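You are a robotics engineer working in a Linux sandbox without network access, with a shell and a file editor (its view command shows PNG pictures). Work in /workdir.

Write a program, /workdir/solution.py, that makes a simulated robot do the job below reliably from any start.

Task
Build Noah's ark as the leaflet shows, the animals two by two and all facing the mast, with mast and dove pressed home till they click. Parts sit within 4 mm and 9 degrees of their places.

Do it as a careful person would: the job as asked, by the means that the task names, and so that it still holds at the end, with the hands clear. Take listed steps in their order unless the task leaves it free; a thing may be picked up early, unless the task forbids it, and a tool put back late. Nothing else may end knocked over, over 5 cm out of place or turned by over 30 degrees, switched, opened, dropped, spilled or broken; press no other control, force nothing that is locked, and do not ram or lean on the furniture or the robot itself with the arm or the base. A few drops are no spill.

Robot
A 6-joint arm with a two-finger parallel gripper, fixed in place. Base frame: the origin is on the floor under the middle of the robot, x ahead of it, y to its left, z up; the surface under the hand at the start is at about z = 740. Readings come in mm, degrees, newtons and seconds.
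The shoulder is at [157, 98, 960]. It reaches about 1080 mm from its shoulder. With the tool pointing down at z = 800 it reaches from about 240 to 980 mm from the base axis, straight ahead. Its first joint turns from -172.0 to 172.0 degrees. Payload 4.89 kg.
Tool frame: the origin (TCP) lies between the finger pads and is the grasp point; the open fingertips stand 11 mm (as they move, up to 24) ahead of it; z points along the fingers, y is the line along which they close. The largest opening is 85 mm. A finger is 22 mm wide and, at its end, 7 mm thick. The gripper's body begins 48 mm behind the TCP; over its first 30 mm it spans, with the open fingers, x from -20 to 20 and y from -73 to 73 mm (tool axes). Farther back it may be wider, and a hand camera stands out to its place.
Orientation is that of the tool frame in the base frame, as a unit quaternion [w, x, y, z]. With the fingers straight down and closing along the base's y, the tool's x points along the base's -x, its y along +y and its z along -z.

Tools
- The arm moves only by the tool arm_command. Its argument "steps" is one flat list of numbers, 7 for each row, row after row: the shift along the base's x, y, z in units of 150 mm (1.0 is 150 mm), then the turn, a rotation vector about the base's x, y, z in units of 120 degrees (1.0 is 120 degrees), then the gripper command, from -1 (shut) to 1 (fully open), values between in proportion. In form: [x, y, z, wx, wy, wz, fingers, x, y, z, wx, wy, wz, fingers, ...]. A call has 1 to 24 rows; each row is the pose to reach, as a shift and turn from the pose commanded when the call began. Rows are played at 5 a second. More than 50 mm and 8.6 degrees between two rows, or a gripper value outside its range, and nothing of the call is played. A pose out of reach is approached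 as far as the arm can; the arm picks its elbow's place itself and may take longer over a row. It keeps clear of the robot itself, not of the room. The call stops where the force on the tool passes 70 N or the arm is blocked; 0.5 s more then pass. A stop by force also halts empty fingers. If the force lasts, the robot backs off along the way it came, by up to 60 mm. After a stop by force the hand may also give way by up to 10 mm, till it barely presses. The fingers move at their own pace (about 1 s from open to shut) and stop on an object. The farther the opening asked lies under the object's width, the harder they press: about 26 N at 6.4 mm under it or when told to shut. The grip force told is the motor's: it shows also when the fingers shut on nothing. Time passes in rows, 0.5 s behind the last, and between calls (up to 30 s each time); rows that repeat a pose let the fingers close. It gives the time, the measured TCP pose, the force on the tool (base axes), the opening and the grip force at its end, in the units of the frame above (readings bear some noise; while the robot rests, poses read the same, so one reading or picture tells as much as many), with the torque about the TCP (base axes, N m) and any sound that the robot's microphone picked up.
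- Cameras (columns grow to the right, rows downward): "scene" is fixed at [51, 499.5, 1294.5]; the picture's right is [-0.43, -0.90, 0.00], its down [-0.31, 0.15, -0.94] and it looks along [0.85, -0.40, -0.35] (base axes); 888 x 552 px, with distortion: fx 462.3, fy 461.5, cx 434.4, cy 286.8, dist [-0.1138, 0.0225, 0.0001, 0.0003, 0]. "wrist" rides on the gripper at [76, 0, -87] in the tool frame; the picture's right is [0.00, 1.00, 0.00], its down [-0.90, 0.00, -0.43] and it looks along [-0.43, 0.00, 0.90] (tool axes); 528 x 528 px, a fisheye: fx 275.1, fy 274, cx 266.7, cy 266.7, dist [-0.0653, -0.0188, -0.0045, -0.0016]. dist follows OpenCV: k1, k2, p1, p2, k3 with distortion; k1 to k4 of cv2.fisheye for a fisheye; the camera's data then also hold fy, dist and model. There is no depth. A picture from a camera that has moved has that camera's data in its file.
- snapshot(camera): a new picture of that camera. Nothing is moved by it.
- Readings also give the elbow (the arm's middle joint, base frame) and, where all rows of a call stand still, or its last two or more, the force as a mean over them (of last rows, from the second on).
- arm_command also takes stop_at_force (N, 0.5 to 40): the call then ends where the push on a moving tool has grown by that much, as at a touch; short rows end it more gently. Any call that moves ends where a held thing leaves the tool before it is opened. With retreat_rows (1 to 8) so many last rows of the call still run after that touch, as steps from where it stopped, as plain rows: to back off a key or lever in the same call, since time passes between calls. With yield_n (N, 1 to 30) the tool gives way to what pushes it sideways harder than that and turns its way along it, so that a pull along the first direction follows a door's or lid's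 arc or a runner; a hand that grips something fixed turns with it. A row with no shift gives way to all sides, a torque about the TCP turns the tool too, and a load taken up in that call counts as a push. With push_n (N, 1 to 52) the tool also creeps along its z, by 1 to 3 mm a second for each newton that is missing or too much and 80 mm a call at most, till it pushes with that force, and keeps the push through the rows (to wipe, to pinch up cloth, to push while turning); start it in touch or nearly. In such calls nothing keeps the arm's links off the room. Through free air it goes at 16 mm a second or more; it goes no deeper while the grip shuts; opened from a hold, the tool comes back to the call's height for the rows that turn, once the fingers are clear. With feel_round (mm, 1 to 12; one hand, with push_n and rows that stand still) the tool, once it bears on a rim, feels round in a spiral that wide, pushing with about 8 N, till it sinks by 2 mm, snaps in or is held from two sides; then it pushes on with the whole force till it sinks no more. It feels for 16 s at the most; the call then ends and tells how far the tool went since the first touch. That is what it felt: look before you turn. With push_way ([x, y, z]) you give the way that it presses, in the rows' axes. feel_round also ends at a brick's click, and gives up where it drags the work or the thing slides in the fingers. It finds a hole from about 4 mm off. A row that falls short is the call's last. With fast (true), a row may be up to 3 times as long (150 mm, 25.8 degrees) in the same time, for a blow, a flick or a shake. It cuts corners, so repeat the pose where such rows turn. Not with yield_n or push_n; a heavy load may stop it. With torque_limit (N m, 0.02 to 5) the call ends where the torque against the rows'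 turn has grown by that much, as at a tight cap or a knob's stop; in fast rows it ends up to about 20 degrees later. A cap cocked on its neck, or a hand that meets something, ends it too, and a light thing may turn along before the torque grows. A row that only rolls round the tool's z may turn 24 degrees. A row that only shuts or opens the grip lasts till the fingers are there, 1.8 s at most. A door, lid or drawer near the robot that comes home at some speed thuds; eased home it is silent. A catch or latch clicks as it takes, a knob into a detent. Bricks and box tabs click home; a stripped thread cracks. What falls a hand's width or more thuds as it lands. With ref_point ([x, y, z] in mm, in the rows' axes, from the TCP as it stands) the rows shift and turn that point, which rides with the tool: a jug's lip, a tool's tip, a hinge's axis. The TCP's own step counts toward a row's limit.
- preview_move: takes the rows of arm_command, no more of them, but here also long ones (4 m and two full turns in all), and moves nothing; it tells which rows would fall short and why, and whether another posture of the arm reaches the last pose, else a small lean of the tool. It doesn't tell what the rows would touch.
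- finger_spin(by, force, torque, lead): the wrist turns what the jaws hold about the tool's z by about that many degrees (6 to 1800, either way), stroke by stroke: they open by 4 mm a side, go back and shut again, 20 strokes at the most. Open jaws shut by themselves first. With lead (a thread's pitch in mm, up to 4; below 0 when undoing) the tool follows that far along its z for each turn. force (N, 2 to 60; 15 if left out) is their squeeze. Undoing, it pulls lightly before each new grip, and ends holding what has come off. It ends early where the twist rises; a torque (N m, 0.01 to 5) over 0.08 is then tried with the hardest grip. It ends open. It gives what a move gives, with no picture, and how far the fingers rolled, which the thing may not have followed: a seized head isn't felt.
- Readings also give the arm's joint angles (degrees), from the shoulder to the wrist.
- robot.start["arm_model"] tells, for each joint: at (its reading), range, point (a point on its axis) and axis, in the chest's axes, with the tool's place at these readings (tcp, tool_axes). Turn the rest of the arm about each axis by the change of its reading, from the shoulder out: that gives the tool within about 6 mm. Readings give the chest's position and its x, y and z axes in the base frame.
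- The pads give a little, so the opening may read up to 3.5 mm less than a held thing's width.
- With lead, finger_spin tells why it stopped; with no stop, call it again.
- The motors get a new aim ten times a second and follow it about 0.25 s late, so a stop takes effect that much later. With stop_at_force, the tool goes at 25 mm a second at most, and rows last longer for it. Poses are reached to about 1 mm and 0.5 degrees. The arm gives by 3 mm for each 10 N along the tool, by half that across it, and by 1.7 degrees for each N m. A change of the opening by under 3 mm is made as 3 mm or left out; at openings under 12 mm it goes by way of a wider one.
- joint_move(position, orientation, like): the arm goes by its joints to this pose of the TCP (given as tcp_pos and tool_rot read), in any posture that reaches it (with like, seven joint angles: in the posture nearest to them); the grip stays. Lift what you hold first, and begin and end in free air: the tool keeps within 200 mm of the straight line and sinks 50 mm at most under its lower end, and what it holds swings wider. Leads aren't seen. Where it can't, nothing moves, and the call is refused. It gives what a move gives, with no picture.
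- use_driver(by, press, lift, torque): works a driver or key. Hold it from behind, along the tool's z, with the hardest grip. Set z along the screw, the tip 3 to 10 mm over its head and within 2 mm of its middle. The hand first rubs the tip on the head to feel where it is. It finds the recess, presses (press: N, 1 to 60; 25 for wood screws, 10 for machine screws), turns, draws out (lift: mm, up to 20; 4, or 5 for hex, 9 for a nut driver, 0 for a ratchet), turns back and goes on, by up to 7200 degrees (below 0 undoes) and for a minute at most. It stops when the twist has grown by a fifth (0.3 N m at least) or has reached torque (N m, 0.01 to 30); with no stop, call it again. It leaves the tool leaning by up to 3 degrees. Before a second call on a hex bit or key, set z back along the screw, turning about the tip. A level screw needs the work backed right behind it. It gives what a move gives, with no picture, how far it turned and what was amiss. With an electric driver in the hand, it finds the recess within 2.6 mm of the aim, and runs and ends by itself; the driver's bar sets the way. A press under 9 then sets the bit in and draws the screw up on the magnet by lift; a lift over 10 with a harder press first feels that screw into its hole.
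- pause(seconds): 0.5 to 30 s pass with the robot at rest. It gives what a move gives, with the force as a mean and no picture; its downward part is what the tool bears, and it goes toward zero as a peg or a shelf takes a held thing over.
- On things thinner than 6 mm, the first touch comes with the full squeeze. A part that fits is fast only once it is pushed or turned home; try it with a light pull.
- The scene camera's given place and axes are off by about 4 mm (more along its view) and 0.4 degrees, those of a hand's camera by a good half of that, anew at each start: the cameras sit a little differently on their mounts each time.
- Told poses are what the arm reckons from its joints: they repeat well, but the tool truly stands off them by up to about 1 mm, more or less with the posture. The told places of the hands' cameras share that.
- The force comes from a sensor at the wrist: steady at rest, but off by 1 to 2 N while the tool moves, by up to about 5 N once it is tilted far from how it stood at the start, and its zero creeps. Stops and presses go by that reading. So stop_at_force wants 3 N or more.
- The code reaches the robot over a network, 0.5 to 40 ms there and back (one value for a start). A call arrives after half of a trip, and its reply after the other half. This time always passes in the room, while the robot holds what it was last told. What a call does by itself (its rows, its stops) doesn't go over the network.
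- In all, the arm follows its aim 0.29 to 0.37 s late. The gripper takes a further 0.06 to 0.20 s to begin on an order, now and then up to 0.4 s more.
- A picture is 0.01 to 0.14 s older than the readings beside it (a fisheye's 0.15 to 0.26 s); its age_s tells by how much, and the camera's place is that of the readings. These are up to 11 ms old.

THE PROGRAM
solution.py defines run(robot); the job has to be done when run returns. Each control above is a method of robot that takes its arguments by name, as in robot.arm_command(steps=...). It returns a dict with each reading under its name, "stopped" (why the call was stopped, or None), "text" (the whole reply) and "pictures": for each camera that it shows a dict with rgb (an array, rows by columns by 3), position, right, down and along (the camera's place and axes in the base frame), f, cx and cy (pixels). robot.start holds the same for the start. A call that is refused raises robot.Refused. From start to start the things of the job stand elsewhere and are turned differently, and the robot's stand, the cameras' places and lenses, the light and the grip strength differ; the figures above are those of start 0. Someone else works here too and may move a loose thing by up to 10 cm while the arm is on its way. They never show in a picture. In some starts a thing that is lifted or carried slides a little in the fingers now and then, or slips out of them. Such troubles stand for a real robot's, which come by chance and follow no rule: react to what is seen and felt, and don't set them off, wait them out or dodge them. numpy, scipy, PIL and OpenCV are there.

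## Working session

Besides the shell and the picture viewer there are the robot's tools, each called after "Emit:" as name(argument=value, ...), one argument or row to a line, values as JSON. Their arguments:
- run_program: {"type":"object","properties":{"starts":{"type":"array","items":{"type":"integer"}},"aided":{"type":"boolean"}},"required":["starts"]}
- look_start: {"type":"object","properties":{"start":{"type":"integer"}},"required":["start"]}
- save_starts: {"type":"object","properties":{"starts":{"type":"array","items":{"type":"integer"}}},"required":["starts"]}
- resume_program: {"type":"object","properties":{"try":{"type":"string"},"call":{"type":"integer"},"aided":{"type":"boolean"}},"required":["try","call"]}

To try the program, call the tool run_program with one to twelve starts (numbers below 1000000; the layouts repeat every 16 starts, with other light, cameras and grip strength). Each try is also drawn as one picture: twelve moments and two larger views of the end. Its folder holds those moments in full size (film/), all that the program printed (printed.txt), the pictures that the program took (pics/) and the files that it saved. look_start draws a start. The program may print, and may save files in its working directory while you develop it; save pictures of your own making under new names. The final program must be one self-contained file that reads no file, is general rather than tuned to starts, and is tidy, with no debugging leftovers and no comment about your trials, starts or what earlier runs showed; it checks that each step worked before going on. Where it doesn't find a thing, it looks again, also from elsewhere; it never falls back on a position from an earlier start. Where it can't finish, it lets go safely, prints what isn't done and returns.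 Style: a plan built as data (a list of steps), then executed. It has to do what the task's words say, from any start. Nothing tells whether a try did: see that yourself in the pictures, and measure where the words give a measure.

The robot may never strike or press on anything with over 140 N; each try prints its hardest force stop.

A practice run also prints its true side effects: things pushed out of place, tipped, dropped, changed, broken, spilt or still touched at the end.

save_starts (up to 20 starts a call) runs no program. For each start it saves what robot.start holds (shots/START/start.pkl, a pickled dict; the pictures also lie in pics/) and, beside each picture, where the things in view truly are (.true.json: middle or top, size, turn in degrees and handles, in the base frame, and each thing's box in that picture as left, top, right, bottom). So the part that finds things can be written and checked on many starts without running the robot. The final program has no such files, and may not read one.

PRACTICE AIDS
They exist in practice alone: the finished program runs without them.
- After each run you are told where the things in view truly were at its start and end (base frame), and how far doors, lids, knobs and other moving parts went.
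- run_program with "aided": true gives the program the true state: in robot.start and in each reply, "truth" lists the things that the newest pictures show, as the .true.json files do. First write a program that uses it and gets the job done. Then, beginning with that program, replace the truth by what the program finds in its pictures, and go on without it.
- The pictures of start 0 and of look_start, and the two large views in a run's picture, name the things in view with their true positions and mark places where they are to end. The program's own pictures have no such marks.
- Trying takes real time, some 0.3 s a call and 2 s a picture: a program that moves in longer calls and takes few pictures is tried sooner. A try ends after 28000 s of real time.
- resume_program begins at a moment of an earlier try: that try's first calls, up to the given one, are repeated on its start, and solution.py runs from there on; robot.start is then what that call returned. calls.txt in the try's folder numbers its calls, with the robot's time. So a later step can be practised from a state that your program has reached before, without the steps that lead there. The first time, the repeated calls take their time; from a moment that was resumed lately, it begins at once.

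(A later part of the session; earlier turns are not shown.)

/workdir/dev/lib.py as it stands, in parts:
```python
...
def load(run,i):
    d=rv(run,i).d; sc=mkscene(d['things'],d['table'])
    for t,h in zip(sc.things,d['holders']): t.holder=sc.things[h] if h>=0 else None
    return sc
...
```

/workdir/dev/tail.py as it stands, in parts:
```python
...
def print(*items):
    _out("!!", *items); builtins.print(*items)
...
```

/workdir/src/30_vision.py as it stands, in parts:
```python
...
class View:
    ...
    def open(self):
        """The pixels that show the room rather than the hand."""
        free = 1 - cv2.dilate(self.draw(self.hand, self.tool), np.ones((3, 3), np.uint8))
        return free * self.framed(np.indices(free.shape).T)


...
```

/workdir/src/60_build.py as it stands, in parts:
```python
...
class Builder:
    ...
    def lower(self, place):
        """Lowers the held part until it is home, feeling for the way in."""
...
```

```bash
cd /workdir && cat src/00_head.py src/40_arm.py src/35_scene.py
```

```text
"""Builds the toy ark of the leaflet.

Every part has a small 3D model. The wrist camera is calibrated on the hull, the parts are found by colour and
outline, and their poses are fitted to the edges in the pictures: on the table, in the fingers and on the deck.
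PLAN lists the leaflet's steps; Builder carries them out and checks each one. Units: mm, degrees, newtons.
"""
from collections import Counter
from contextlib import suppress
from dataclasses import dataclass
from functools import cached_property, lru_cache, partial
from itertools import chain, islice, product
from operator import attrgetter, itemgetter

import cv2
import numpy as np
from scipy.spatial import ConvexHull, cKDTree
from scipy.spatial.transform import Rotation

TABLE_Z = 740.0
DECK = 46.0


def log(*items):
    print(*(np.round(np.float64(i), 2).tolist() if isinstance(i, (np.ndarray, float, np.floating)) else i for i in items))


# ---------------------------------------------------------------- the arm

class Trouble(Exception):
    """A step did not go as it should."""


class Hopeless(Trouble):
    """Trying the step again would not help."""


def hand_at(point, yaw, lean=0.0):
    """The tool pointing down at a point; the camera looks toward the yaw, and a lean tips the fingers that way."""
    return shift(*point) @ turn(z=yaw) @ turn(y=180 - lean)


class Kinematics:
    """The arm's links, in the elbow-up posture in which it starts."""

    LOW = np.array([-165, -60, 12, 15, 25, -170])
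    HIGH = np.array([165, 108, 150, 205, 155, 170])

    def __init__(self, start):
        model = start["arm_model"]
        points = np.array(model["point"]) + start["chest position"]
        tcp = np.array(model["tcp"]) + start["chest position"]
        across = np.array(model["axis"][1])
        self.root = points[0]
        self.upper, self.fore = (np.linalg.norm(np.cross(points[b] - points[a], across)) for a, b in ((1, 3), (3, 4)))
        self.link = abs((points[6] - points[5]) @ model["axis"][5])
        self.side = (points[5] - points[0]) @ across
        self.hand = (tcp - points[5]) @ model["axis"][6]

    def frames(self, q):
        """The poses of the elbow, the first wrist joint and the tool."""
        elbow = shift(*self.root) @ turn(z=q[0]) @ turn(y=q[1]) @ shift(z=self.upper) @ turn(y=q[2])
        wrist = elbow @ shift(z=self.fore) @ turn(y=-q[3])
        tool = wrist @ shift(self.link, self.side) @ turn(x=90 - q[4]) @ turn(z=-q[5]) @ shift(z=-self.hand)
        return elbow, wrist, tool @ turn(y=180)

    def joints(self, tool, slack=0):
        """The joint angles for a tool pose, or None where they pass their limits by more than the slack."""
        centre = tool[:3, 3] - self.hand * tool[:3, 2] - self.root
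        radius = np.hypot(centre[0], centre[1])
        if radius < self.side + 100:
            return None
        pan = np.degrees(np.arctan2(centre[1], centre[0]) - np.arcsin(self.side / radius))
        back = turn(z=-pan)[:3, :3]
        centre, axes = back @ centre, back @ tool[:3, :3]
        pitch = np.arctan2(axes[0, 2], -axes[2, 2])
        x, z = centre[0] - self.link * np.cos(pitch), centre[2] - self.link * np.sin(pitch)
        cosine = (x * x + z * z - self.upper ** 2 - self.fore ** 2) / (2 * self.upper * self.fore)
        bend = np.arccos(np.clip(cosine, -1, 1))
        lean = np.arctan2(x, z) - np.arctan2(self.fore * np.sin(bend), self.upper + self.fore * np.cos(bend))
        link = np.array([np.cos(pitch), 0, np.sin(pitch)]) @ axes
        q = np.r_[pan, np.degrees([lean, bend, lean + bend + pitch, np.arccos(axes[1, 2]),
                                   np.arctan2(link[1], -link[0])])]
        return q if (q >= self.LOW - slack).all() and (q <= self.HIGH + slack).all() else None


class Arm:
    """Plays tool poses on the robot and keeps track of the commanded pose."""

    OPEN = 85.0

    def __init__(self, robot):
        self.robot, self.links = robot, Kinematics(robot.start)
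        self.reply, self.opening, self.catches = robot.start, self.OPEN, 0
        self.pose = self.measured

    @property
    def measured(self):
        pose = shift(*self.reply["tcp_pos"])
        pose[:3, :3] = Rotation.from_quat(np.roll(self.reply["tool_rot"], -1)).as_matrix()
        return pose

    @property
    def gap(self):
        return self.reply["finger_gap"]

    @property
    def force(self):
        return np.array(self.reply.get("mean force", self.reply["wrist_force"]))

    def note(self, reply):
        """Keeps a reply, and counts the catches that have been heard to take and not to let go again."""
        self.reply, heard = reply, str(reply.get("heard"))
        self.catches = max(self.catches + heard.count("snap") + heard.count("click") - heard.count("pop"), 0)
        if reply.get("heard"): log("   heard", heard, self.catches)

    def line(self, goal, step=40.0, start=None):
        """Rows along a straight line."""
        start = self.pose if start is None else start
        way, spin = goal[:3, 3] - start[:3, 3], turn_between(start, goal)
        count = int(max(np.linalg.norm(way) / step, np.linalg.norm(spin) / 8)) + 1
        return [shift(*(start[:3, 3] + way * part)) @ turn(*(spin * part)) @ shift(*-start[:3, 3]) @ start
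                for part in np.arange(1, count + 1) / count]

    def play(self, poses, opening=None, **options):
        """Runs through the poses; gives why the arm stopped early, or None."""
        self.opening = self.opening if opening is None else float(np.clip(opening, 0, self.OPEN))
        for first in range(0, len(poses), 24):
            rows, origin = poses[first:first + 24], self.pose
            steps = [[*(pose[:3, 3] - origin[:3, 3]) / 150, *turn_between(origin, pose) / 120,
                      2 * self.opening / self.OPEN - 1] for pose in rows]
            try:
                self.note(self.robot.arm_command(steps=np.ravel(steps).tolist(), **options))
            except self.robot.Refused as refusal:
                raise Trouble(str(refusal)) from refusal
            self._follow(rows[-1])
            if self.reply["stopped"]:
                return self.reply["stopped"]
        return None

    def _follow(self, aim):
        measured = self.measured
        distance, angle = apart(aim, measured)
        trust = 1.0 if distance > 2 or angle > 1 else 0.2
        self.pose = turn(*turn_between(aim, measured) * trust) @ aim
        self.pose[:3, 3] = aim[:3, 3] + (measured[:3, 3] - aim[:3, 3]) * trust

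    def move(self, goal, step=40.0, opening=None, **options):
        return self.play(self.line(goal, step), opening, **options)

    def feel(self, goal, force=4.0, step=4.0, above=None):
        """Lines up above a goal and goes down to it until something is touched; tells whether that happened."""
        self.pose = self.measured
        above = shift(z=self.pose[2, 3] - goal[2, 3]) @ goal if above is None else above
        return bool(self.play(self.line(above, step) + self.line(goal, step, above), stop_at_force=force))

    def press(self, force):
        """Pushes straight down with a force while giving way to the sides, and then eases off."""
        for push in (force, 1.5):
            self.play([self.pose] * 9, push_n=push, push_way=[0, 0, -1], yield_n=max(push / 9, 1))
            log("   pushed", push, self.reply["wrist_force"], self.measured[:3, 3], self.reply["stopped"])

    def grip(self, opening):
        self.play([self.pose], opening)

    def rest(self):
        self.note(self.robot.pause(seconds=0.5))


# ---------------------------------------------------------------- what stands where

@dataclass(eq=False)
class Thing:
    name: str
    pose: np.ndarray
    holder: "Thing" = None
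    faced: bool = False
    turned: bool = False

    @property
    def shape(self):
        return shape_of(self.name)

    @property
    def middle(self):
        return apply(self.pose, self.shape.middle)

    def covers(self, point, margin=8.0):
        point = apply(inverse(self.pose), point)
        return bool((point > self.shape.low - margin).all() and (point < self.shape.high + margin).all())


class Scene:
    """The things on the table as the pictures have shown them."""

    CELL = 5.0
    CORNER = np.array([-100.0, -1100.0])
    GRID = np.indices((300, 460)).T * CELL + CORNER
    SLIDING = (9, 9, 0.05, 0, 0, 9)
    TUMBLED = (6, 6, 4, 9, 9, 12)

    def __init__(self):
        self.things, self.table = [], None

    def named(self, name):
        return [thing for thing in self.things if thing.name == name]

    def solids(self, *without):
        return [(thing.shape, thing.pose) for thing in self.things if thing not in without and thing.name != "board"]

    def move(self, thing, pose):
        """Moves a thing together with all that it holds."""
        change, thing.pose = pose @ inverse(thing.pose), pose
        for other in self.things:
            if other.holder is thing:
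                self.move(other, change @ other.pose)

    def mosaic(self, views, images, height):
        """The mean of the images as seen on a level plane, from above."""
        points = np.dstack([self.GRID, np.full(self.GRID.shape[:2], TABLE_Z + height)])
        total, weight = np.zeros(self.GRID.shape[:2]), 0.02
        for view, image in zip(views, images):
            pixels = view.project(points)
            share = sample(view.open, pixels) * (250 / np.linalg.norm(points - view.pose[:3, 3], axis=2)) ** 2
            total, weight = total + sample(image, pixels) * share, weight + share
        return np.float32(total / weight)

    def cells(self, points):
        """The cells under the convex hull of some points."""
        mask = np.zeros(self.GRID.shape[:2], np.uint8)
        outline = cv2.convexHull(np.int32((points[:, :2] - self.CORNER) / self.CELL * 16))
        return cv2.fillConvexPoly(mask, outline, 1, shift=4)

    def find_table(self, views):
        bare = np.uint8(self.mosaic(views, [view.likeness(["table"]) for view in views], 0) > 0.6)
        count, labels = cv2.connectedComponents(cv2.morphologyEx(bare, cv2.MORPH_OPEN, np.ones((3, 3))))
        if count > 1:
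            top = self.GRID[labels == np.bincount(labels.ravel())[1:].argmax() + 1]
            outline = cv2.boxPoints(cv2.minAreaRect(np.float32(top)))
            self.table = Shape(prism(outline, 2, TABLE_Z - 20, TABLE_Z), spacing=60)

    def find_flat(self, name, views, yaws):
        """The pose at which a broad thing's level top best stands out from the table, or None."""
        shape = shape_of(name)
        height = 0 if name == "board" else shape.high[2]
        outline = rectangle(0, 15, 420, 30) if name == "board" else shape.corners[:, :2]
        seen = self.mosaic(views, [view.likeness(COATS[name]) - view.likeness(["table"]) for view in views], height)
        seen *= self.cells(self.table.corners)
        for thing in self.things if name != "hull" else ():
            seen *= 1 - self.cells(apply(thing.pose, thing.shape.corners))
        best, found, half = 0.42, None, int(np.linalg.norm(outline, axis=1).max() / self.CELL) + 7
        for yaw in yaws:
            inside = np.zeros((2 * half + 1,) * 2, np.float32)
            corners = (outline @ turn(z=yaw)[:2, :2].T) / self.CELL + half
            cv2.fillConvexPoly(inside, cv2.convexHull(np.int32(corners * 16)), 1, shift=4)
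            border = cv2.dilate(inside, np.ones((9, 9))) - cv2.dilate(inside, np.ones((3, 3)))
            if name == "board":
                border *= (np.indices(inside.shape).T - half) @ turn(z=yaw)[:2, 1] < 5
            within, without = (cv2.filter2D(seen, -1, mask / mask.sum()) for mask in (inside, border))
            score = np.sqrt(within.clip(0) * (-without).clip(0))
            _, top, _, (column, row) = cv2.minMaxLoc(score)
            if top > best:
                best, found = top, shift(*self.GRID[row, column], TABLE_Z) @ turn(z=yaw)
        log("flat", name, best)
        return found

    def evidence(self, view, coat):
        """Per pixel: 1 where a coat shows that no known thing explains, -1 where the ground shows."""
        table = view.draw(self.table, np.eye(4))
        layers = {paint: view.likeness([paint]) * (table if paint in ("pale", *WOOD) else 1) for paint in coat}
        for thing in self.things:
            board = thing.name == "board"
            for paint in coat:
                if paint in COATS[thing.name] + WOOD * board or thing.name in ROUND:
                    layers[paint] *= 1 - cv2.dilate(view.draw(thing.shape, thing.pose), None, iterations=1 + 7 * board)
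        like = sum(layers.values()) + (self.litter(view) if coat == WOOD else 0)
        return cv2.morphologyEx(like, cv2.MORPH_OPEN, np.ones((3, 3))) - view.ground(coat)

    def litter(self, view):
        """The patches of the hull and the rack with edges that nothing known explains: wood on wood shows only so."""
        bare = np.zeros_like(view.open)
        for thing in self.named("hull") + self.named("rack"):
            for loop, value in [(thing.shape.faces[0], 1)] + [(hole, 0) for hole in thing.shape.marks]:
                cv2.fillPoly(bare, [np.int32(view.project(apply(thing.pose, subdivided(loop))).round())], value)
        for thing in self.things:
            if thing.name in GRIPS:
                bare &= 1 - view.draw(thing.shape, thing.pose)
        edges = cv2.Canny(np.uint8(view.smooth), 50, 100) & cv2.erode(bare & view.open, np.ones((7, 7)))
        return cv2.morphologyEx(edges, cv2.MORPH_CLOSE, cv2.getStructuringElement(cv2.MORPH_ELLIPSE, (35, 35)))

    def peaks(self, views, images, heights, where):
        """Points among the given cells at which most views show the evidence."""
        seen = np.array([cv2.GaussianBlur(self.mosaic(views, images, height), (0, 0), 0.7) for height in heights])
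        seen *= where
        while seen.max() > 0.12:
            layer, row, column = np.unravel_index(seen.argmax(), seen.shape)
            yield np.r_[self.GRID[row, column], TABLE_Z + heights[layer]]
            for image, height in zip(seen, heights):
                if abs(height - heights[layer]) < 25:
                    image[np.linalg.norm(self.GRID - self.GRID[row, column], axis=2) < 32] = 0

    @staticmethod
    def best_views(views, point, count=5):
        """The nearest views that show a point, from different sides."""
        pixels = [view.project(point + 12 * np.r_[np.eye(3), -np.eye(3)]) for view in views]
        worth = {view: sample(view.open, at[None]).mean() ** 2 / np.linalg.norm(view.pose[:3, 3] - point)
                 for view, at in zip(views, pixels)}
        chosen = []
        while len(chosen) < count and max(worth.values(), default=0) > 1 / 900:
            chosen.append(max(worth, key=worth.get))
            way = unit(chosen[-1].pose[:3, 3] - point)
            worth = {view: value * min(1, 2.5 * np.linalg.norm(unit(view.pose[:3, 3] - point) - way))
                     for view, value in worth.items()}
        return chosen

    @staticmethod
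    def slide(shape, pose, images, span):
        """Slides a pose over the table to where its silhouettes cover the most evidence; gives that sum too."""
        offsets = np.dstack([np.indices((21, 21)).T * span / 10 - span, np.zeros((21, 21))])
        middle, total = apply(pose, shape.middle), 0
        for view, image in images.items():
            scale = view.lens.focal[0] / np.linalg.norm(view.pose[:3, 3] - middle)
            half, room = int(shape.radius * scale * 1.15) + 2, int(span * scale * 1.5) + 2
            centre = view.project(middle)
            mask = view.draw(shape, pose, centre.round() - half, (2 * half + 1,) * 2)
            window = sample(image, np.indices((2 * (half + room) + 1,) * 2).T + centre.round() - half - room)
            covered = cv2.matchTemplate(window, np.float32(mask), cv2.TM_CCORR)
            total = total + sample(covered, view.project(middle + offsets) - centre + room) / scale
        return total.max(), shift(*offsets[np.unravel_index(total.argmax(), total.shape)]) @ pose

    def guesses(self, name, point, images, fallen):
        """The likeliest poses of a part near a point."""
        shape, tries = shape_of(name), []
        for rest in rests_of(name)[:None if fallen else 1]:
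            upright = abs(rest[2, 2]) > 0.99
            turns = 15 if upright and name in ROUND else 180 if upright and name in REVERSIBLE else 360
            for yaw in range(0, turns, 15):
                pose = shift(*point[:2], self.floor_at(point)) @ turn(z=yaw) @ rest
                tries.append(self.slide(shape, pose, images, max(20.0, shape.radius * 0.7)))
        poses = [pose for _, pose in sorted(tries, key=itemgetter(0), reverse=True)]
        return [self.slide(shape, pose, images, 8.0)[1] for pose in distinct(poses, 7 if fallen else 3)]

    @staticmethod
    def leaning_guesses(name, point, images):
        """Poses in any attitude whose silhouettes just fill the evidence near a point, by a narrowing random search."""
        shape, chance, ways, patches = shape_of(name), np.random.default_rng(0), oval(0, 0, 1, count=16).T, []
        for view, image in images.items():
            scale, pixels = view.lens.focal[0] / np.linalg.norm(view.pose[:3, 3] - point), np.indices(image.shape).T
            patch = (image > 0.5) & (np.linalg.norm(pixels - view.project(point), axis=2) < 2 * shape.radius * scale)
            if patch.sum() > 20:
                off = (cv2.distanceTransform(np.uint8(~patch), cv2.DIST_L2, 3) / scale).clip(0, 20) * view.open
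                patches.append((view, scale, off, np.quantile(pixels[patch] @ ways, 0.98, axis=0)))
        skin, poses = chance.permutation(shape.skin)[:100] - shape.middle, np.array([shift(*point)] * 90)
        for spread in np.geomspace(1.5, 0.04, 16) if patches else ():
            spins = Rotation.from_rotvec(chance.normal(0, spread, (90 * 20, 3))).as_matrix().reshape(90, 20, 3, 3)
            trials = poses[:, None].repeat(21, 1)
            trials[:, 1:, :3, :3] = spins @ trials[:, 1:, :3, :3]
            trials[:, 1:, :3, 3] += chance.normal(0, min(spread, 0.6) * shape.radius / 2.5, (90, 20, 3))
            clouds = (skin @ trials[..., :3, :3].swapaxes(2, 3) + trials[..., None, :3, 3]).reshape(-1, len(skin), 3)
            misfit = 0
            for view, scale, off, extent in patches:
                pixels = view.project(np.float32(clouds))
                misfit += 2 * sample(off, pixels).mean(1) + (extent - (pixels @ ways).max(1)).clip(0).mean(1) / scale
            misfit = misfit.reshape(90, 21)
            poses = trials[np.arange(90), misfit.argmin(1)][misfit.min(1).argsort()]
        return distinct(poses @ shift(*-shape.middle), 8)

    def judge(self, name, pose, images, fallen):
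        """A guess fitted to the pictures: how well it explains them (0 to 1), and the thing."""
        shape, views = shape_of(name), list(images)
        freedom, reaches = (self.TUMBLED, (8, 6, 4, 3, 2)) if fallen else (self.SLIDING, (6, 4, 2))
        pose, share = fit(name, pose, views, freedom, self.solids(), reaches)
        for rest in rests_of(name) if fallen else ():
            settled = self.settled(name, pose, rest)
            if max(apart(settled, unrolled(name, pose))) < 12:
                settled, fair = fit(name, settled, views, self.SLIDING, self.solids(), (3, 2))
                if fair + 0.08 > share:
                    pose, share = settled, fair + 0.08
        sunk = apply(pose, shape.corners)[:, 2].min() < TABLE_Z - 7
        quality = 0.0 if sunk else (share + self.overlap(shape, pose, images)) / 2
        if COATS[name] == ("pale",):
            shades = np.concatenate([view.tints[view.draw(shape, pose) * images[view] > 0.5, 2] for view in views])
            whiteness = (shades + 0.12).sum() / (len(shades) + 1)
            quality -= np.clip(whiteness if name == "elephant" else -whiteness, 0, 0.12)
        return quality, Thing(name, unrolled(name, pose))

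    def settled(self, name, pose, rest):
        """The pose in which a part lies squarely in one of its rests that is nearest to a pose."""
        middle = apply(pose, shape_of(name).middle)
        return shift(*middle[:2], self.floor_at(middle)) @ turn(z=yaw_of(unrolled(name, pose) @ inverse(rest))) @ rest

    def overlap(self, shape, pose, images):
        """How well the silhouettes agree with the evidence in and round them (0 to 1)."""
        right, wrong = 0.0, 1.0
        for view, image in images.items():
            mask = view.draw(shape, pose)
            inside, around = image[(mask & view.open) > 0], image[cv2.dilate(mask, np.ones((17, 17))) > mask]
            in_sight = view.in_sight(apply(pose, shape.skin[::9]), self.solids()).mean()
            impossible = max(inside.clip(0).sum() - in_sight * len(inside), 0)
            right += inside.clip(0).sum() - impossible
            wrong += impossible + around.clip(0).sum() - inside.clip(None, 0).sum() + 0.15 * (1 - abs(inside)).sum()
        return right / (right + wrong)

    def floor_at(self, point):
        """The height of the table, or of the broad thing on it, under a point."""
        for thing in self.named("hull") + self.named("rack"):
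            outline = cv2.convexHull(np.float32(apply(thing.pose, thing.shape.corners)[:, :2]))
            top = thing.pose[2, 3] + thing.shape.high[2]
            overhang = -cv2.pointPolygonTest(outline, tuple(map(float, point[:2])), True)
            if point[2] > top - 12 and overhang < np.clip((point[2] - top) / 3, 0, 8):
                return top
        return TABLE_Z

    def find_parts(self, names, views, fallen=False, seats=()):
        """Adds those of the named parts that the views show standing about, or also lying about or in their seats."""
        where = self.cells(self.table.corners)
        for thing in self.named("board"):
            where &= 1 - self.cells(apply(thing.pose, thing.shape.corners))
        for coat in sorted({COATS[name] for name in names}, key=lambda coat: (coat == ("pale",), coat)):
            wanted = [name for name in names if COATS[name] == coat]
            images = {view: self.evidence(view, coat) * view.open for view in views}

            def near(point):
                return {view: images[view] for view in self.best_views(views, point)}

            heights = [8, 25, DECK + 8, DECK + 25, DECK + 55] if fallen else [min(shape_of(name).middle[2] for name in wanted)]
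            found = [self.judge(seat.name, seat.pose, near(seat.middle), True)
                     for seat in seats if seat.name in wanted and near(seat.middle)]
            hints = [thing.middle for quality, thing in found if quality > 0.35]
            for point in chain(islice(self.peaks(views, list(images.values()), heights, where), len(wanted) + 4), hints):
                chosen = near(point)
                for guess in (partial(self.guesses, fallen=fallen), self.leaning_guesses)[:1 + fallen] if len(chosen) > fallen else ():
                    if not any(quality > 0.8 and thing.covers(point) for quality, thing in found):
                        found += [self.judge(name, pose, chosen, fallen)
                                  for name in sorted(set(wanted)) for pose in guess(name, point, chosen)]
            added = []
            for quality, thing in sorted(found, key=lambda pair: -pair[0]):
                alone = all(np.linalg.norm(thing.middle - other.middle) > 22 for other in added)
                if quality > 0.6 and alone and thing.name in wanted:
                    log("  found", thing.name, thing.middle, yaw_of(thing.pose), thing.pose[2, :3], quality)
                    wanted.remove(thing.name)
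                    added.append(thing)
            self.things += added

    def find_stowed(self, holder_name, names, views):
        """Adds the rack or the stand, unless it is known, and those of the named parts that stand in it."""
        if not self.named(holder_name):
            pose = self.find_flat(holder_name, views, range(0, 180, 4))
            if pose is None:
                return
            pose, share = fit_surely(holder_name, pose, self.best_views(views, pose[:3, 3]), self.SLIDING)
            log("holder", holder_name, pose[:3, 3], share)
            if share < 0.4:
                return
            ends = [pose @ turn(z=spin) for spin in (0, 180)]
            self.things.append(Thing(holder_name, max(ends, key=lambda end: self._rainbow_at(end, views))))
        holder, names = self.named(holder_name)[0], list(names)
        for name, y in STOWED[holder_name]:
            part = Thing(name, holder.pose @ shift(0, y, STOWED_AT), holder)
            if name in names and all(np.linalg.norm(part.middle - other.middle) > 20 for other in self.named(name)):
                close = self.best_views(views, part.middle)
                part.pose, share = fit(name, part.pose, close, (2, 1, 0.3, 0.5, 0.3, 1), self.solids(), (3, 2), part.pose)
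                log("  stowed", name, share)
                if share > 0.58:
                    names.remove(name)
                    self.things.append(part)

    @staticmethod
    def _rainbow_at(rack, views):
        pose = rack @ shift(0, dict(STOWED["rack"])["rainbow"], STOWED_AT)
        return sum((view.draw(shape_of("rainbow"), pose) * view.likeness(STRIPES)).sum() for view in views)

    def find_boards(self, views, yaw):
        for _ in range(3):
            pose = self.find_flat("board", views, yaw + np.arange(-20, 21, 2))
            if pose is None:
                return
            self.things.append(Thing("board", pose))

    def remove(self, thing):
        """Forgets a thing and all that it holds."""
        self.things.remove(thing)
        for other in [other for other in self.things if other.holder is thing]:
            self.remove(other)

    def shows(self, view, thing):
        """Whether the other things leave most of a thing in sight."""
        return view.in_sight(apply(thing.pose, thing.shape.skin[::9]), self.solids(thing)).mean() > 0.5

    def gone(self, view):
        """The things in whose place a view shows the bare table."""
        bare, gone = view.likeness(["table"]), []
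        for thing in self.things:
            if thing.holder is None and thing.name != "board":
                mask = view.draw(thing.shape, thing.pose)
                if bare[(mask & view.open) > 0].sum() > max(0.35 * mask.sum(), 150):
                    gone.append(thing)
        return gone
```

```bash
cd /workdir && cat src/30_vision.py; grep -n -i "eyes\|doll" runs/018_start47/log.txt | cut -c1-200 | head -40; cat dev/tail.py dev/move.py dev/build.sh dev/ed.py
```

```text
# ---------------------------------------------------------------- seeing

# A paint is a mean and a spread of redness, blueness and brightness, as View.tints gives them.
PAINTS = {"table": ((0, 0, -0.1), (0.03, 0.025, 0.35)),
          "pale": ((0.13, -0.1, -0.1), (0.03, 0.028, 0.45)),
          "wood": ((0.28, -0.39, -0.1), (0.06, 0.07, 0.45)),
          "lit wood": ((0.1, -0.28, 0.2), (0.06, 0.055, 0.12)),
          "floor": ((0.235, -0.21, -0.05), (0.03, 0.025, 0.3)),
          "orange": ((0.69, -0.68, -0.45), (0.1, 0.12, 0.35)),
          "yellow": ((0.3, -1.15, -0.3), (0.06, 0.22, 0.3)),
          "blue": ((-0.37, 0.42, -0.75), (0.09, 0.1, 0.3)),
          "purple": ((0.46, 0.54, -0.75), (0.1, 0.12, 0.3)),
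          "red": ((1.15, -0.07, -0.45), (0.18, 0.06, 0.3)),
          "teal": ((-0.58, -0.18, -0.5), (0.15, 0.05, 0.35)),
          "green": ((-0.55, -0.63, -0.45), (0.1, 0.09, 0.3)),
          "black": ((0.18, -0.14, -1.7), (0.08, 0.08, 0.35))}
WOOD, STRIPES = ("wood", "lit wood"), ("red", "orange", "yellow", "green", "blue", "purple")
COATS = {"hull": WOOD, "rack": WOOD, "stand": WOOD, "gable": WOOD, "mast": WOOD, "board": ("pale", "floor"),
         "elephant": ("pale",), "sheep": ("pale",), "dove": ("pale",), "lion": ("orange",), "giraffe": ("yellow",),
         "blue doll": ("blue",), "purple doll": ("purple",), "wall": ("teal",), "roof": ("red",), "ring": ("green",),
         "rainbow": STRIPES + WOOD}


def sample(image, pixels, interpolation=cv2.INTER_LINEAR):
    pixels = np.float32(pixels)
    return cv2.remap(image, pixels[..., 0], pixels[..., 1], interpolation)


class View:
    """A wrist picture with the tool's pose at that moment."""

    def __init__(self, picture, reading, gap):
        self.rgb, self.lens, self.gap = np.asarray(picture["rgb"]), Lens(picture), gap
        self.told = shift(*picture["position"])
        axes = np.array([picture["right"], picture["down"], picture["along"]])
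        self.told[:3, :3] = Rotation.from_matrix(axes.T).as_matrix()
        self.reading, self.tool, self.pose = reading, reading, self.told
        self.hand = hand_shape(round(gap))

    def project(self, points):
        return self.lens.project(apply(inverse(self.pose), points))

    def framed(self, pixels):
        return np.linalg.norm(pixels - self.lens.centre, axis=-1) < 0.46 * len(self.rgb)

    @cached_property
    def smooth(self):
        return cv2.GaussianBlur(np.float32(self.rgb), (0, 0), 0.6)

    @cached_property
    def tints(self):
        """Each pixel's redness, blueness and brightness on a log scale, counted from the table's."""
        red, green, blue = np.log(self.smooth + 12).transpose(2, 0, 1)
        tints = np.dstack([red - green, blue - green, np.log(self.smooth.mean(2) + 12)])
        some = tints[::3, ::3].reshape(-1, 3)
        table = np.float32([-0.15, 0.1, 5.1])
        for width in (0.13, 0.08, 0.05):
            near = (np.linalg.norm(some[:, :2] - table[:2], axis=1) < width) & (some[:, 2] > 4.4)
            table = np.median(some[near], axis=0) if near.sum() > 20 else table
        return tints - table

    @cached_property
    def paints(self):
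        """For each paint, how likely each pixel shows it (0 to 255)."""
        tints, odds = self.tints, {}
        for name, (mean, spread) in PAINTS.items():
            far = (tints - np.float32(mean)) ** 2 @ np.float32(spread) ** -2
            odds[name] = float(np.prod(spread)) ** -0.5 / (1 + far / 7) ** 5
        odds["pale"] += np.float32(300) * ((self.smooth[..., 0] > 240) & (self.smooth[..., 2] > 228))
        total = sum(odds.values()) + 0.02
        return {name: np.uint8(255 * odd / total) for name, odd in odds.items()}

    def likeness(self, paints):
        return sum(np.float32(self.paints[paint]) for paint in paints) / 255

    def ground(self, coat):
        """How likely each pixel shows the table or a wooden top rather than a thing of this coat."""
        return self.likeness(["table"]) + ("wood" not in coat) * 0.3 * self.likeness(WOOD)

    def in_sight(self, points, solids):
        """Which points none of some solids hides."""
        keep = np.ones(len(points), bool)
        for solid, place in solids:
            back = inverse(place)
            keep[keep] = ~solid.hides(apply(back, self.pose[:3, 3]), apply(back, points[keep]))
        return keep

    def draw(self, shape, pose, corner=(0, 0), size=None):
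        """A shape's silhouette in a window of the picture."""
        mask = np.zeros(self.rgb.shape[:2] if size is None else (size[1], size[0]), np.uint8)
        pixels = np.int32((self.project(apply(pose, shape.rims)) - corner) * 16)
        sight = apply(inverse(pose), self.pose[:3, 3]) - shape.rims[shape.rim_starts[:-1]]
        for face in np.flatnonzero((sight * shape.normals).sum(1) > 0):
            cv2.fillPoly(mask, [pixels[shape.rim_starts[face]:shape.rim_starts[face + 1]]], 1, shift=4)
        return mask

    @cached_property
    def open(self):
        """The pixels that show the room rather than the hand."""
        free = 1 - cv2.dilate(self.draw(self.hand, self.tool), np.ones((3, 3), np.uint8))
        return free * self.framed(np.indices(free.shape).T)


def seen_edges(view, shape, pose, others=()):
    """The shape's edge points that nothing hides, with their pixels, outward normals and which are outline."""
    eye = view.pose[:3, 3]
    at, way, outline = shape.edges_from(apply(inverse(pose), eye))
    points = apply(pose, at)
    pixels = view.project(points)
    keep = view.framed(pixels) & view.in_sight(points, [(shape, pose), (view.hand, view.tool), *others])
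    along = view.project(apply(pose, at + 0.1 * way)) - pixels
    keep &= np.linalg.norm(along, axis=1) * np.linalg.norm(points - eye, axis=1) > 0.03 * view.lens.focal[0]
    return at[keep], pixels[keep], unit(along[keep])[:, ::-1] * [-1, 1], outline[keep]


class Match:
    """Where a view shows a shape's edges, searched within some pixels of where a pose puts them."""

    def __init__(self, view, shape, pose, reach, paints=(), others=()):
        at, pixels, normals, outline = seen_edges(view, shape, pose, others)
        self.view, self.at, self.normals, self.outline = view, at, normals, outline
        self.pixels, self.weights = pixels, np.zeros(len(at))
        if not len(at):
            return
        steps = np.arange(-reach - 2, reach + 2.1, 0.5)
        lines = pixels[:, None] + normals[:, None] * steps[:, None]
        beside = normals[:, None, ::-1] * [-0.8, 0.8]
        colours = sum(sample(view.smooth, lines + beside * side, cv2.INTER_CUBIC) for side in (-1, 0, 1)).clip(1) / 3
        slope = np.linalg.norm(colours[:, 4:-2] - colours[:, 2:-4], axis=2)
        steps, height = steps[4:-4], slope[:, 1:-1]
        merit = ((height >= slope[:, 2:]) & (height > slope[:, :-2]) & (height > 5)) * np.sqrt(height)
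        merit = merit * np.exp(-(steps / reach) ** 2)
        if paints:
            like = sample(view.likeness(paints), lines)
            merit[outline] *= (0.4 + (like[:, :-8] - like[:, 8:]).clip(-0.2))[outline]
        i, j = np.arange(len(at)), merit.argmax(1)
        before, peak, after = slope[i, j], slope[i, j + 1], slope[i, j + 2]
        found = steps[j] + (0.25 * (before - after) / (before - 2 * peak + after - 1e-6)).clip(-0.5, 0.5)
        # Edges between two colours are drawn more sharply than edges between light and shade.
        coloured = (np.linalg.norm(unit(colours[i, j]) - unit(colours[i, j + 8]), axis=1) / 0.06 - 0.5).clip(0, 1)
        self.pixels = pixels + normals * found[:, None] + np.outer(1 - coloured, [0.15, 0.4])
        self.weights = (merit[i, j] > 0) * (0.35 + 0.65 * coloured)
        inner, outer = colours[i, j].sum(1), colours[i, j + 8].sum(1)
        self.glare = (inner - outer) / (inner + outer)

    def errors(self, pose, swell=(0, 0), camera=None):
        relative = inverse(self.view.pose if camera is None else camera) @ pose
        return ((self.view.lens.project(apply(relative, self.at)) - self.pixels) * self.normals).sum(1) + swell[0] * self.outline + swell[1] * self.glare


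def agreement(matches, pose, swell):
    """The share of the edges that lie where a pose puts them."""
    return float(np.concatenate([(abs(m.errors(pose, swell)) < 1) & (m.weights > 0) for m in matches]).mean())


def solve(errors, values, spread, tolerance):
    """Least squares that discounts outliers and keeps each value within about its spread of zero."""
    stiffness = (0.8 / np.maximum(spread, 1e-4)) ** 2
    for _ in range(3):
        error = errors(values)
        slopes = np.array([(errors(values + step) - error) / 1e-3 for step in np.eye(len(values)) * 1e-3])
        weighted = slopes / (1 + (error / tolerance) ** 2)
        values = values - np.linalg.solve(weighted @ slopes.T + np.diag(stiffness), weighted @ error + stiffness * values)
    return values


def fit(name, pose, views, freedom, others=(), reaches=(5, 3, 2), frame=None):
    """The pose that best explains the edges, and the share of the edges that it explains.

    Freedom tells how far it may shift and turn in a frame, by default the base's axes at the thing's middle.
    """
    frame = shift(*apply(pose, shape_of(name).middle)) if frame is None else frame
    relative, values = inverse(frame) @ pose, np.zeros(8)
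    for reach in reaches:
        matches = [Match(view, shape_of(name), pose, reach, COATS[name], others) for view in views]
        matches = [match for match in matches if match.weights.any()]
        if not matches:
            return pose, 0.0

        def errors(v):
            trial = frame @ nudge(v[:6]) @ relative
            return np.concatenate([match.errors(trial, v[6:]) * match.weights for match in matches])

        values = solve(errors, values, np.r_[freedom, 0.3, 1], reach / 5)
        pose = frame @ nudge(values[:6]) @ relative
    fit.last = values
    return pose, agreement(matches, pose, values[6:])


def fit_surely(name, pose, views, freedom, others=()):
    """As fit, with a wider search after a poor result."""
    first = fit(name, pose, views, freedom, others, (6, 3, 2))
    if first[1] > 0.75:
        return first
    second = fit(name, pose, views, np.multiply(freedom, 2), others, (14, 10, 8, 6, 4, 3, 2))
    return second if second[1] > first[1] + 0.06 else first


def eyes(view, doll):
    """How clearly a view shows a doll's two eyes, and the turn about its axis at which they are."""
    angles, heights = np.meshgrid(np.radians(np.arange(0, 360, 3)), np.arange(41.5, 46, 0.5))
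    outward = np.dstack([np.cos(angles), np.sin(angles), 0 * angles])
    points = apply(doll, 9 * outward + heights[..., None] * [0, 0, 1])
    light = sample(view.tints[..., 2], view.project(points), cv2.INTER_CUBIC)
    facing = (outward @ doll[:3, :3].T * unit(view.pose[:3, 3] - points)).sum(2) > 0.2
    dark = (np.minimum(np.roll(light, 5, 1), np.roll(light, -5, 1)) - light).clip(0) * facing
    pair = np.sqrt(np.roll(dark, 7, 1) * np.roll(dark, -7, 1)).max(0)
    return float(pair.max()), 3.0 * pair.argmax()


class Eye:
    """The wrist camera, and how it truly sits on the tool."""

    def __init__(self):
        self.told_mount = self.mount = self.offset = None

    def place(self, view):
        if self.mount is not None:
            view.tool = shift(*-self.offset) @ view.told @ inverse(self.told_mount)
            view.tool[:3, 3] += 0.35 * (view.reading[:3, 3] - view.tool[:3, 3])
            view.pose = view.tool @ self.mount
        return view

    def calibrate(self, views, hull):
        """Fits the camera's mount and the hull's pose to views from several sides; gives what fit gives."""
        system = np.concatenate([np.c_[view.reading[:3, :3], np.eye(3)] for view in views] + [0.1 * np.eye(6)[3:]])
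        gaps = np.concatenate([view.told[:3, 3] - view.reading[:3, 3] for view in views] + [np.zeros(3)])
        arm, self.offset = np.linalg.lstsq(system, gaps, rcond=None)[0].reshape(2, 3)
        self.told_mount = self.mount = shift(*arm)
        turns = Rotation.from_matrix([(inverse(view.reading) @ view.told)[:3, :3] for view in views])
        self.told_mount[:3, :3] = turns.mean().as_matrix()
        values = np.zeros(14)
        for reach in (14, 10, 6, 3, 2, 2):
            matches = [Match(self.place(view), shape_of("hull"), hull @ nudge(values[6:12]), reach, COATS["hull"]) for view in views]

            def errors(v):
                mount, pose = self.told_mount @ nudge(v[:6]), hull @ nudge(v[6:12])
                return np.concatenate([m.errors(pose, v[12:], m.view.tool @ mount) * m.weights for m in matches])

            values = solve(errors, values, [3, 3, 5, 1, 1, 1, 20, 20, 0, 0.1, 0.1, 5, 0.3, 1], reach / 5)
            self.mount = self.told_mount @ nudge(values[:6])
        self.last = values
        for view in views:
            self.place(view)
        hull = hull @ nudge(values[6:12])
        return hull, agreement(matches, hull, values[12:])


16:  found blue doll [802.24, 120.29, 767.0] 2.4 [-0.0, 0.0, 1.0] 0.85
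20:  found purple doll [776.77, 62.83, 767.01] 5.66 [-0.0, 0.0, 1.0] 0.88
189:FAKE MOVE purple doll [-42.14, -49.33, 0.0] 6.03
190:#81 LOST purple doll [734.63, 13.5, 767.01]
191:!! purple doll: it has been moved
192:#82 #83 #84   found purple doll [776.86, 62.86, 766.99] -1.12 [-0.0, -0.0, 1.0] 0.91
194:#85    refit purple doll [2.19, 0.46, 0.0] [0.0, 0.0, 0.0] 0.96
195:   eyes 0 0.05 223.88
196:#86    refit purple doll [-0.01, -2.6, 0.0] [0.0, -0.0, 0.0] 1.0
197:   eyes 70 0.04 -130.12
198:#87    refit purple doll [2.25, -0.76, 0.0] [0.0, -0.0, -0.0] 0.98
199:   eyes 135 0.04 -79.12
200:#88    refit purple doll [0.33, 3.67, 0.0] [-0.0, -0.0, -0.0] 1.0
201:   eyes -70 0.39 100.88
202:purple doll t 692.2 grasp [-0.0, 0.0, 40.32] 20.5 0.0 [550.91, 510.55, 776.0] [0.0, 0.0, 1.0] True
203:#89    refit purple doll [3.06, 0.56, 0.0] [-0.0, 0.0, -0.0] 0.95
211:#91    refit purple doll [0.23, -0.48, 0.0] [-0.28, 0.46, -0.0] 0.77
212:   placed purple doll [0.45, -0.35, 0.0] 0.54
213:FAKE MOVE blue doll [46.98, 21.31, 0.0] 9.72
214:#92 LOST blue doll [849.22, 141.6, 767.0]
215:!! blue doll: it has been moved
216:#93 #94 #95   found blue doll [801.97, 120.33, 769.61] 1.57 [0.0, -0.0, 1.0] 0.9
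218:#96    refit blue doll [-1.0, 0.21, 0.0] [0.0, -0.0, -0.0] 0.99
219:   eyes 0 0.0 1.57
220:#97    refit blue doll [0.76, -0.9, -0.0] [0.0, -0.0, 0.0] 0.99
221:   eyes 70 0.26 295.57
222:blue doll t 763.6 grasp [2.11, -2.11, 42.08] 20.5 1.5 [520.68, 481.83, 776.0] [0.0, 0.0, 1.0] True
223:#98    refit blue doll [-0.46, 0.2, 0.0] [0.0, -0.0, 0.0] 0.92
231:#100    refit blue doll [-0.61, 1.08, 0.0] [-0.11, -0.62, 0.0] 0.83
232:   placed blue doll [-0.9, 1.13, 0.0] 0.62
303:   refit purple doll [-0.51, -0.74, 1.36] [-0.68, -0.92, -0.01] 0.97
304:   placed purple doll [-0.48, -0.76, 1.37] 1.07
305:   refit blue doll [1.01, -1.71, 2.13] [-0.97, -0.41, 0.01] 0.9
306:   placed blue doll [-0.1, -0.12, 2.14] 1.48


import pickle, traceback, builtins
_picture, _run, _N, _F = Builder.picture, run, [0], []
def _out(*items, end="\n"):
    if not _F: _F.append(open("log.txt", "w"))
    builtins.print(*items, end=end, file=_F[0], flush=True)
def log(*items):
    _out(*(np.round(np.float64(i), 2).tolist() if isinstance(i, (np.ndarray, float, np.floating)) else i for i in items))
def print(*items):
    _out("!!", *items); builtins.print(*items)
def _pic(self):
    snap, got = self.robot.snapshot, {}
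    class R:
        def snapshot(_, **kw):
            got.update(snap(**kw)); return got
    robot, self.robot = self.robot, R()
    try: v = _picture(self)
    finally: self.robot = robot
    pickle.dump(dict(rgb=v.rgb, lens=v.lens.__dict__, told=v.told, reading=v.reading, tool=v.tool, pose=v.pose, gap=v.gap, truth=self.arm.reply.get("truth"), truth2=got.get("truth"),
                     things=[(t.name, t.pose) for t in self.scene.things], holders=[self.scene.things.index(t.holder) if t.holder in self.scene.things else -1 for t in self.scene.things],
                     table=self.scene.table and self.scene.table.corners, held=self.held and (self.held.name, self.in_hand), t=self.arm.reply["t"],
                     eye=dict(self.eye.__dict__)), open(f"v{_N[0]:03d}.pkl", "wb"))
    _out(f"#{_N[0]}", end=" "); _N[0] += 1
    return v
Builder.picture = _pic


import random
ROUNDS = 1
_advance, _R, _MOVED = Builder.advance, [], set()
def _adv(self, step):
    if not _R: _R.append(random.Random(int(self.eye.mount[0, 3] * 1000)))
    R, sc = _R[0], self.scene
    if step not in _MOVED and self.loose(step.part):
        _MOVED.add(step)
        part = self.loose(step.part)[0]
        r = R.random()
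        thing = self.hull if r < 0.15 else (part.holder or part) if r < 0.5 or step.part == "mast" else None
        if thing:
            free = sc.cells(sc.table.corners)
            for t in sc.things:
                if t is not thing and t.holder is not thing: free &= 1 - cv2.dilate(sc.cells(apply(t.pose, t.shape.corners)), None, iterations=2)
            for k in range(600):
                d = turn(z=R.uniform(0, 360))[:3, 0] * R.uniform(50 if k < 300 else 15, 100)
                pose = shift(*d) @ thing.pose @ turn(z=R.uniform(-15, 15) * (k % 2))
                if not (sc.cells(apply(pose, thing.shape.corners)) > free).any():
                    log("FAKE MOVE", thing.name, d, apart(pose, thing.pose)[1]); sc.move(thing, pose); break
    return _advance(self, step)
Builder.advance = _adv
def print(*items):
    _out("!!", *items)
    if items[0][0].isupper(): builtins.print(*items)
cd /workdir && cat src/*.py "$@" > solution.py && python -c "exec(open('solution.py').read())" && wc -l solution.py
import glob
def sub(a,b):
    hits=[f for f in glob.glob('/workdir/src/*.py') if a in open(f).read()]
    assert len(hits)==1,(hits,a); s=open(hits[0]).read(); assert s.count(a)==1,(a,s.count(a)); open(hits[0],'w').write(s.replace(a,b))
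```

```bash
cd /workdir && cat dev/lib.py | head -70; sed -n 220,232p runs/018_start47/log.txt | cut -c1-200; python - <<'E'
import pickle
for i in (96,97,98,99,100):
    d=pickle.load(open(f'runs/018_start47/v{i:03d}.pkl','rb'))
    print(i,[t for t in (d['truth2'] or []) if 'blue' in str(t).lower() or 'noah' in str(t).lower() or 'doll' in str(t).lower()])
E
```

```text
import pickle,sys,time,glob
for f in sorted(glob.glob('/workdir/src/*.py')): exec(compile(open(f).read(),f,'exec'))
np.set_printoptions(precision=2,suppress=True,linewidth=170)
def mkview(p):
    t=shift(*p['tcp']); t[:3,:3]=Rotation.from_quat(p['rot'],scalar_first=True).as_matrix(); return View(p,t,p.get('gap',85))
def overlay(v,items,centre=None,half=60,k=4,others=()):
    c=(v.project(apply(items[0][1],shape_of(items[0][0]).middle)) if centre is None else np.array(centre)).astype(int).clip(half,528-half)
    im=cv2.resize(v.rgb[c[1]-half:c[1]+half,c[0]-half:c[0]+half,::-1],None,fx=k,fy=k,interpolation=cv2.INTER_CUBIC)
    for n,p in items:
        at,px,nn,o=seen_edges(v,shape_of(n),p,others)
        for q,oo in zip(px,o): cv2.circle(im,tuple(((q-c+half+.5)*k).astype(int)),1,(0,0,255) if oo else (255,0,255),-1)
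    return im[::-1,::-1].copy()
def sheet(ims,cols,f='v/a.jpg'):
    ims=list(ims)
    while len(ims)%cols: ims.append(ims[0]*0)
    cv2.imwrite('/workdir/'+f,np.vstack([np.hstack(ims[i:i+cols]) for i in range(0,len(ims),cols)]))
TN={'ark hull':'hull','cabin gable':'gable','cabin wall':'wall','cabin roof':'roof','blue peg doll':'blue doll','purple peg doll':'purple doll'}
def truepose(t):
    n=TN.get(t['name'],t['name'].split()[-1]); return n,shift(*t['centre'][:2],t['foot_top_z'][0])@turn(z=t['yaw'])@shift(-shape_of(n).middle[0])
def sub(f,a,b):
    f='/workdir/src/'+f; s=open(f).read(); assert s.count(a)==1,(f,a,s.count(a)); open(f,'w').write(s.replace(a,b))
COL=dict(table=(200,160,120),pale=(255,255,255),wood=(90,160,210),floor=(150,150,200),orange=(0,100,255),yellow=(0,255,255),blue=(255,0,0),purple=(200,0,150),red=(0,0,255),teal=(160,160,0),green=(0,160,0),black=(40,40,40)); COL['lit wood']=(130,200,240)
def paintim(v): return np.uint8(sum(v.paints[n][...,None]/255.*np.array(c) for n,c in COL.items() if n in v.paints))[::-1,::-1]
def rv(run,i):
    d=pickle.load(open(f'/workdir/runs/{run}/v{i:03d}.pkl','rb')); v=View.__new__(View); v.lens=Lens.__new__(Lens); v.lens.__dict__.update(d['lens'])
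    for k in ('rgb','told','reading','tool','pose','gap'): setattr(v,k,d[k])
    v.hand=hand_shape(round(v.gap)); v.d=d; return v
def loadscene(s):
    th,tc=pickle.load(open(f'/workdir/dev/scene{s}.pkl','rb')); return mkscene(th,tc)
def mkscene(th,tc):
    sc=Scene(); sc.things=[Thing(n,p) for n,p in th]; sc.table=Shape(prism(cv2.convexHull(np.float32(tc[:,:2]))[:,0],2,720,740),spacing=60); return sc
K=Kinematics(pickle.load(open('/workdir/shots/0/start.pkl','rb')))
def load(run,i):
    d=rv(run,i).d; sc=mkscene(d['things'],d['table'])
    for t,h in zip(sc.things,d['holders']): t.holder=sc.things[h] if h>=0 else None
    return sc
def plan_map(sc,pts=(),f='v/a.jpg',ret=False):
    im=np.full((800,1000,3),255,np.uint8); P=lambda p:np.int32(np.c_[500-p[:,1]*.6,800-p[:,0]*.6])
    cv2.polylines(im,[cv2.convexHull(P(sc.table.corners))],True,(0,0,0))
    for t in sc.things:
        c=P(apply(t.pose,t.shape.corners)); cv2.polylines(im,[cv2.convexHull(c)],True,(255,0,0)); cv2.putText(im,t.name[:4],tuple(c.mean(0).astype(int).tolist()),0,.35,(0,0,0))
    for p in pts: cv2.circle(im,tuple(P(np.array([p]))[0].tolist()),4,(0,0,255),-1)
    if ret: return im
    cv2.imwrite('/workdir/'+f,im)
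#97    refit blue doll [0.76, -0.9, -0.0] [0.0, -0.0, 0.0] 0.99
   eyes 70 0.26 295.57
blue doll t 763.6 grasp [2.11, -2.11, 42.08] 20.5 1.5 [520.68, 481.83, 776.0] [0.0, 0.0, 1.0] True
#98    refit blue doll [-0.46, 0.2, 0.0] [0.0, -0.0, 0.0] 0.92
   grip 20.8 20.5 [-0.56, 0.25, 0.45] [0.05, -0.46, 0.26]
#99    in hand -1.02 0.78 [0.79, -0.23, -0.8] [0.35, 1.29, -0.0] 0.86 False
   refit hull [-0.07, 0.64, 0.0] [0.0, -0.0, 0.2] 0.92
   feel 0 0 True [-0.1, 0.1, 0.9] [-0.22, 0.14, 2.74]
   pushed 8 [1.5, 1.2, 6.6] [520.8, 479.2, 820.9] None
   pushed 1.5 [-0.9, 0.6, 0.5] [520.8, 479.2, 821.0] None
   ease [-0.67, 0.59, 1.99] [-0.28, -0.19, 2.64] [-0.38, 0.69, -0.04]
#100    refit blue doll [-0.61, 1.08, 0.0] [-0.11, -0.62, 0.0] 0.83
   placed blue doll [-0.9, 1.13, 0.0] 0.62
96 [{'name': 'blue peg doll', 'centre': [802.0, 121.0, 767.0], 'size': [21.0, 20.0, 54.0], 'yaw': -66.0, 'tilt': 0, 'foot_top_z': [740.0, 794.0]}, {'name': 'purple peg doll', 'centre': [550.0, 511.0, 803.0], 'size': [21.0, 20.0, 54.0], 'yaw': -45.0, 'tilt': 0, 'foot_top_z': [776.0, 830.0]}]
97 [{'name': 'blue peg doll', 'centre': [802.0, 121.0, 767.0], 'size': [21.0, 20.0, 54.0], 'yaw': -66.0, 'tilt': 0, 'foot_top_z': [740.0, 794.0]}, {'name': 'purple peg doll', 'centre': [550.0, 511.0, 803.0], 'size': [21.0, 20.0, 54.0], 'yaw': -45.0, 'tilt': 0, 'foot_top_z': [776.0, 830.0]}]
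98 [{'name': 'blue peg doll', 'centre': [802.0, 121.0, 767.0], 'size': [21.0, 20.0, 54.0], 'yaw': -66.0, 'tilt': 0, 'foot_top_z': [740.0, 794.0]}, {'name': 'purple peg doll', 'centre': [550.0, 511.0, 803.0], 'size': [21.0, 20.0, 54.0], 'yaw': -45.0, 'tilt': 0, 'foot_top_z': [776.0, 830.0]}]
99 [{'name': 'blue peg doll', 'centre': [520.0, 481.0, 835.0], 'size': [21.0, 20.0, 54.0], 'yaw': -33.0, 'tilt': 1, 'foot_top_z': [808.0, 863.0]}, {'name': 'purple peg doll', 'centre': [550.0, 511.0, 803.0], 'size': [21.0, 20.0, 54.0], 'yaw': -45.0, 'tilt': 0, 'foot_top_z': [776.0, 830.0]}]
100 [{'name': 'blue peg doll', 'centre': [520.0, 482.0, 803.0], 'size': [21.0, 20.0, 54.0], 'yaw': -33.0, 'tilt': 0, 'foot_top_z': [776.0, 830.0]}, {'name': 'purple peg doll', 'centre': [550.0, 511.0, 803.0], 'size': [21.0, 20.0, 54.0], 'yaw': -45.0, 'tilt': 0, 'foot_top_z': [776.0, 830.0]}]
```

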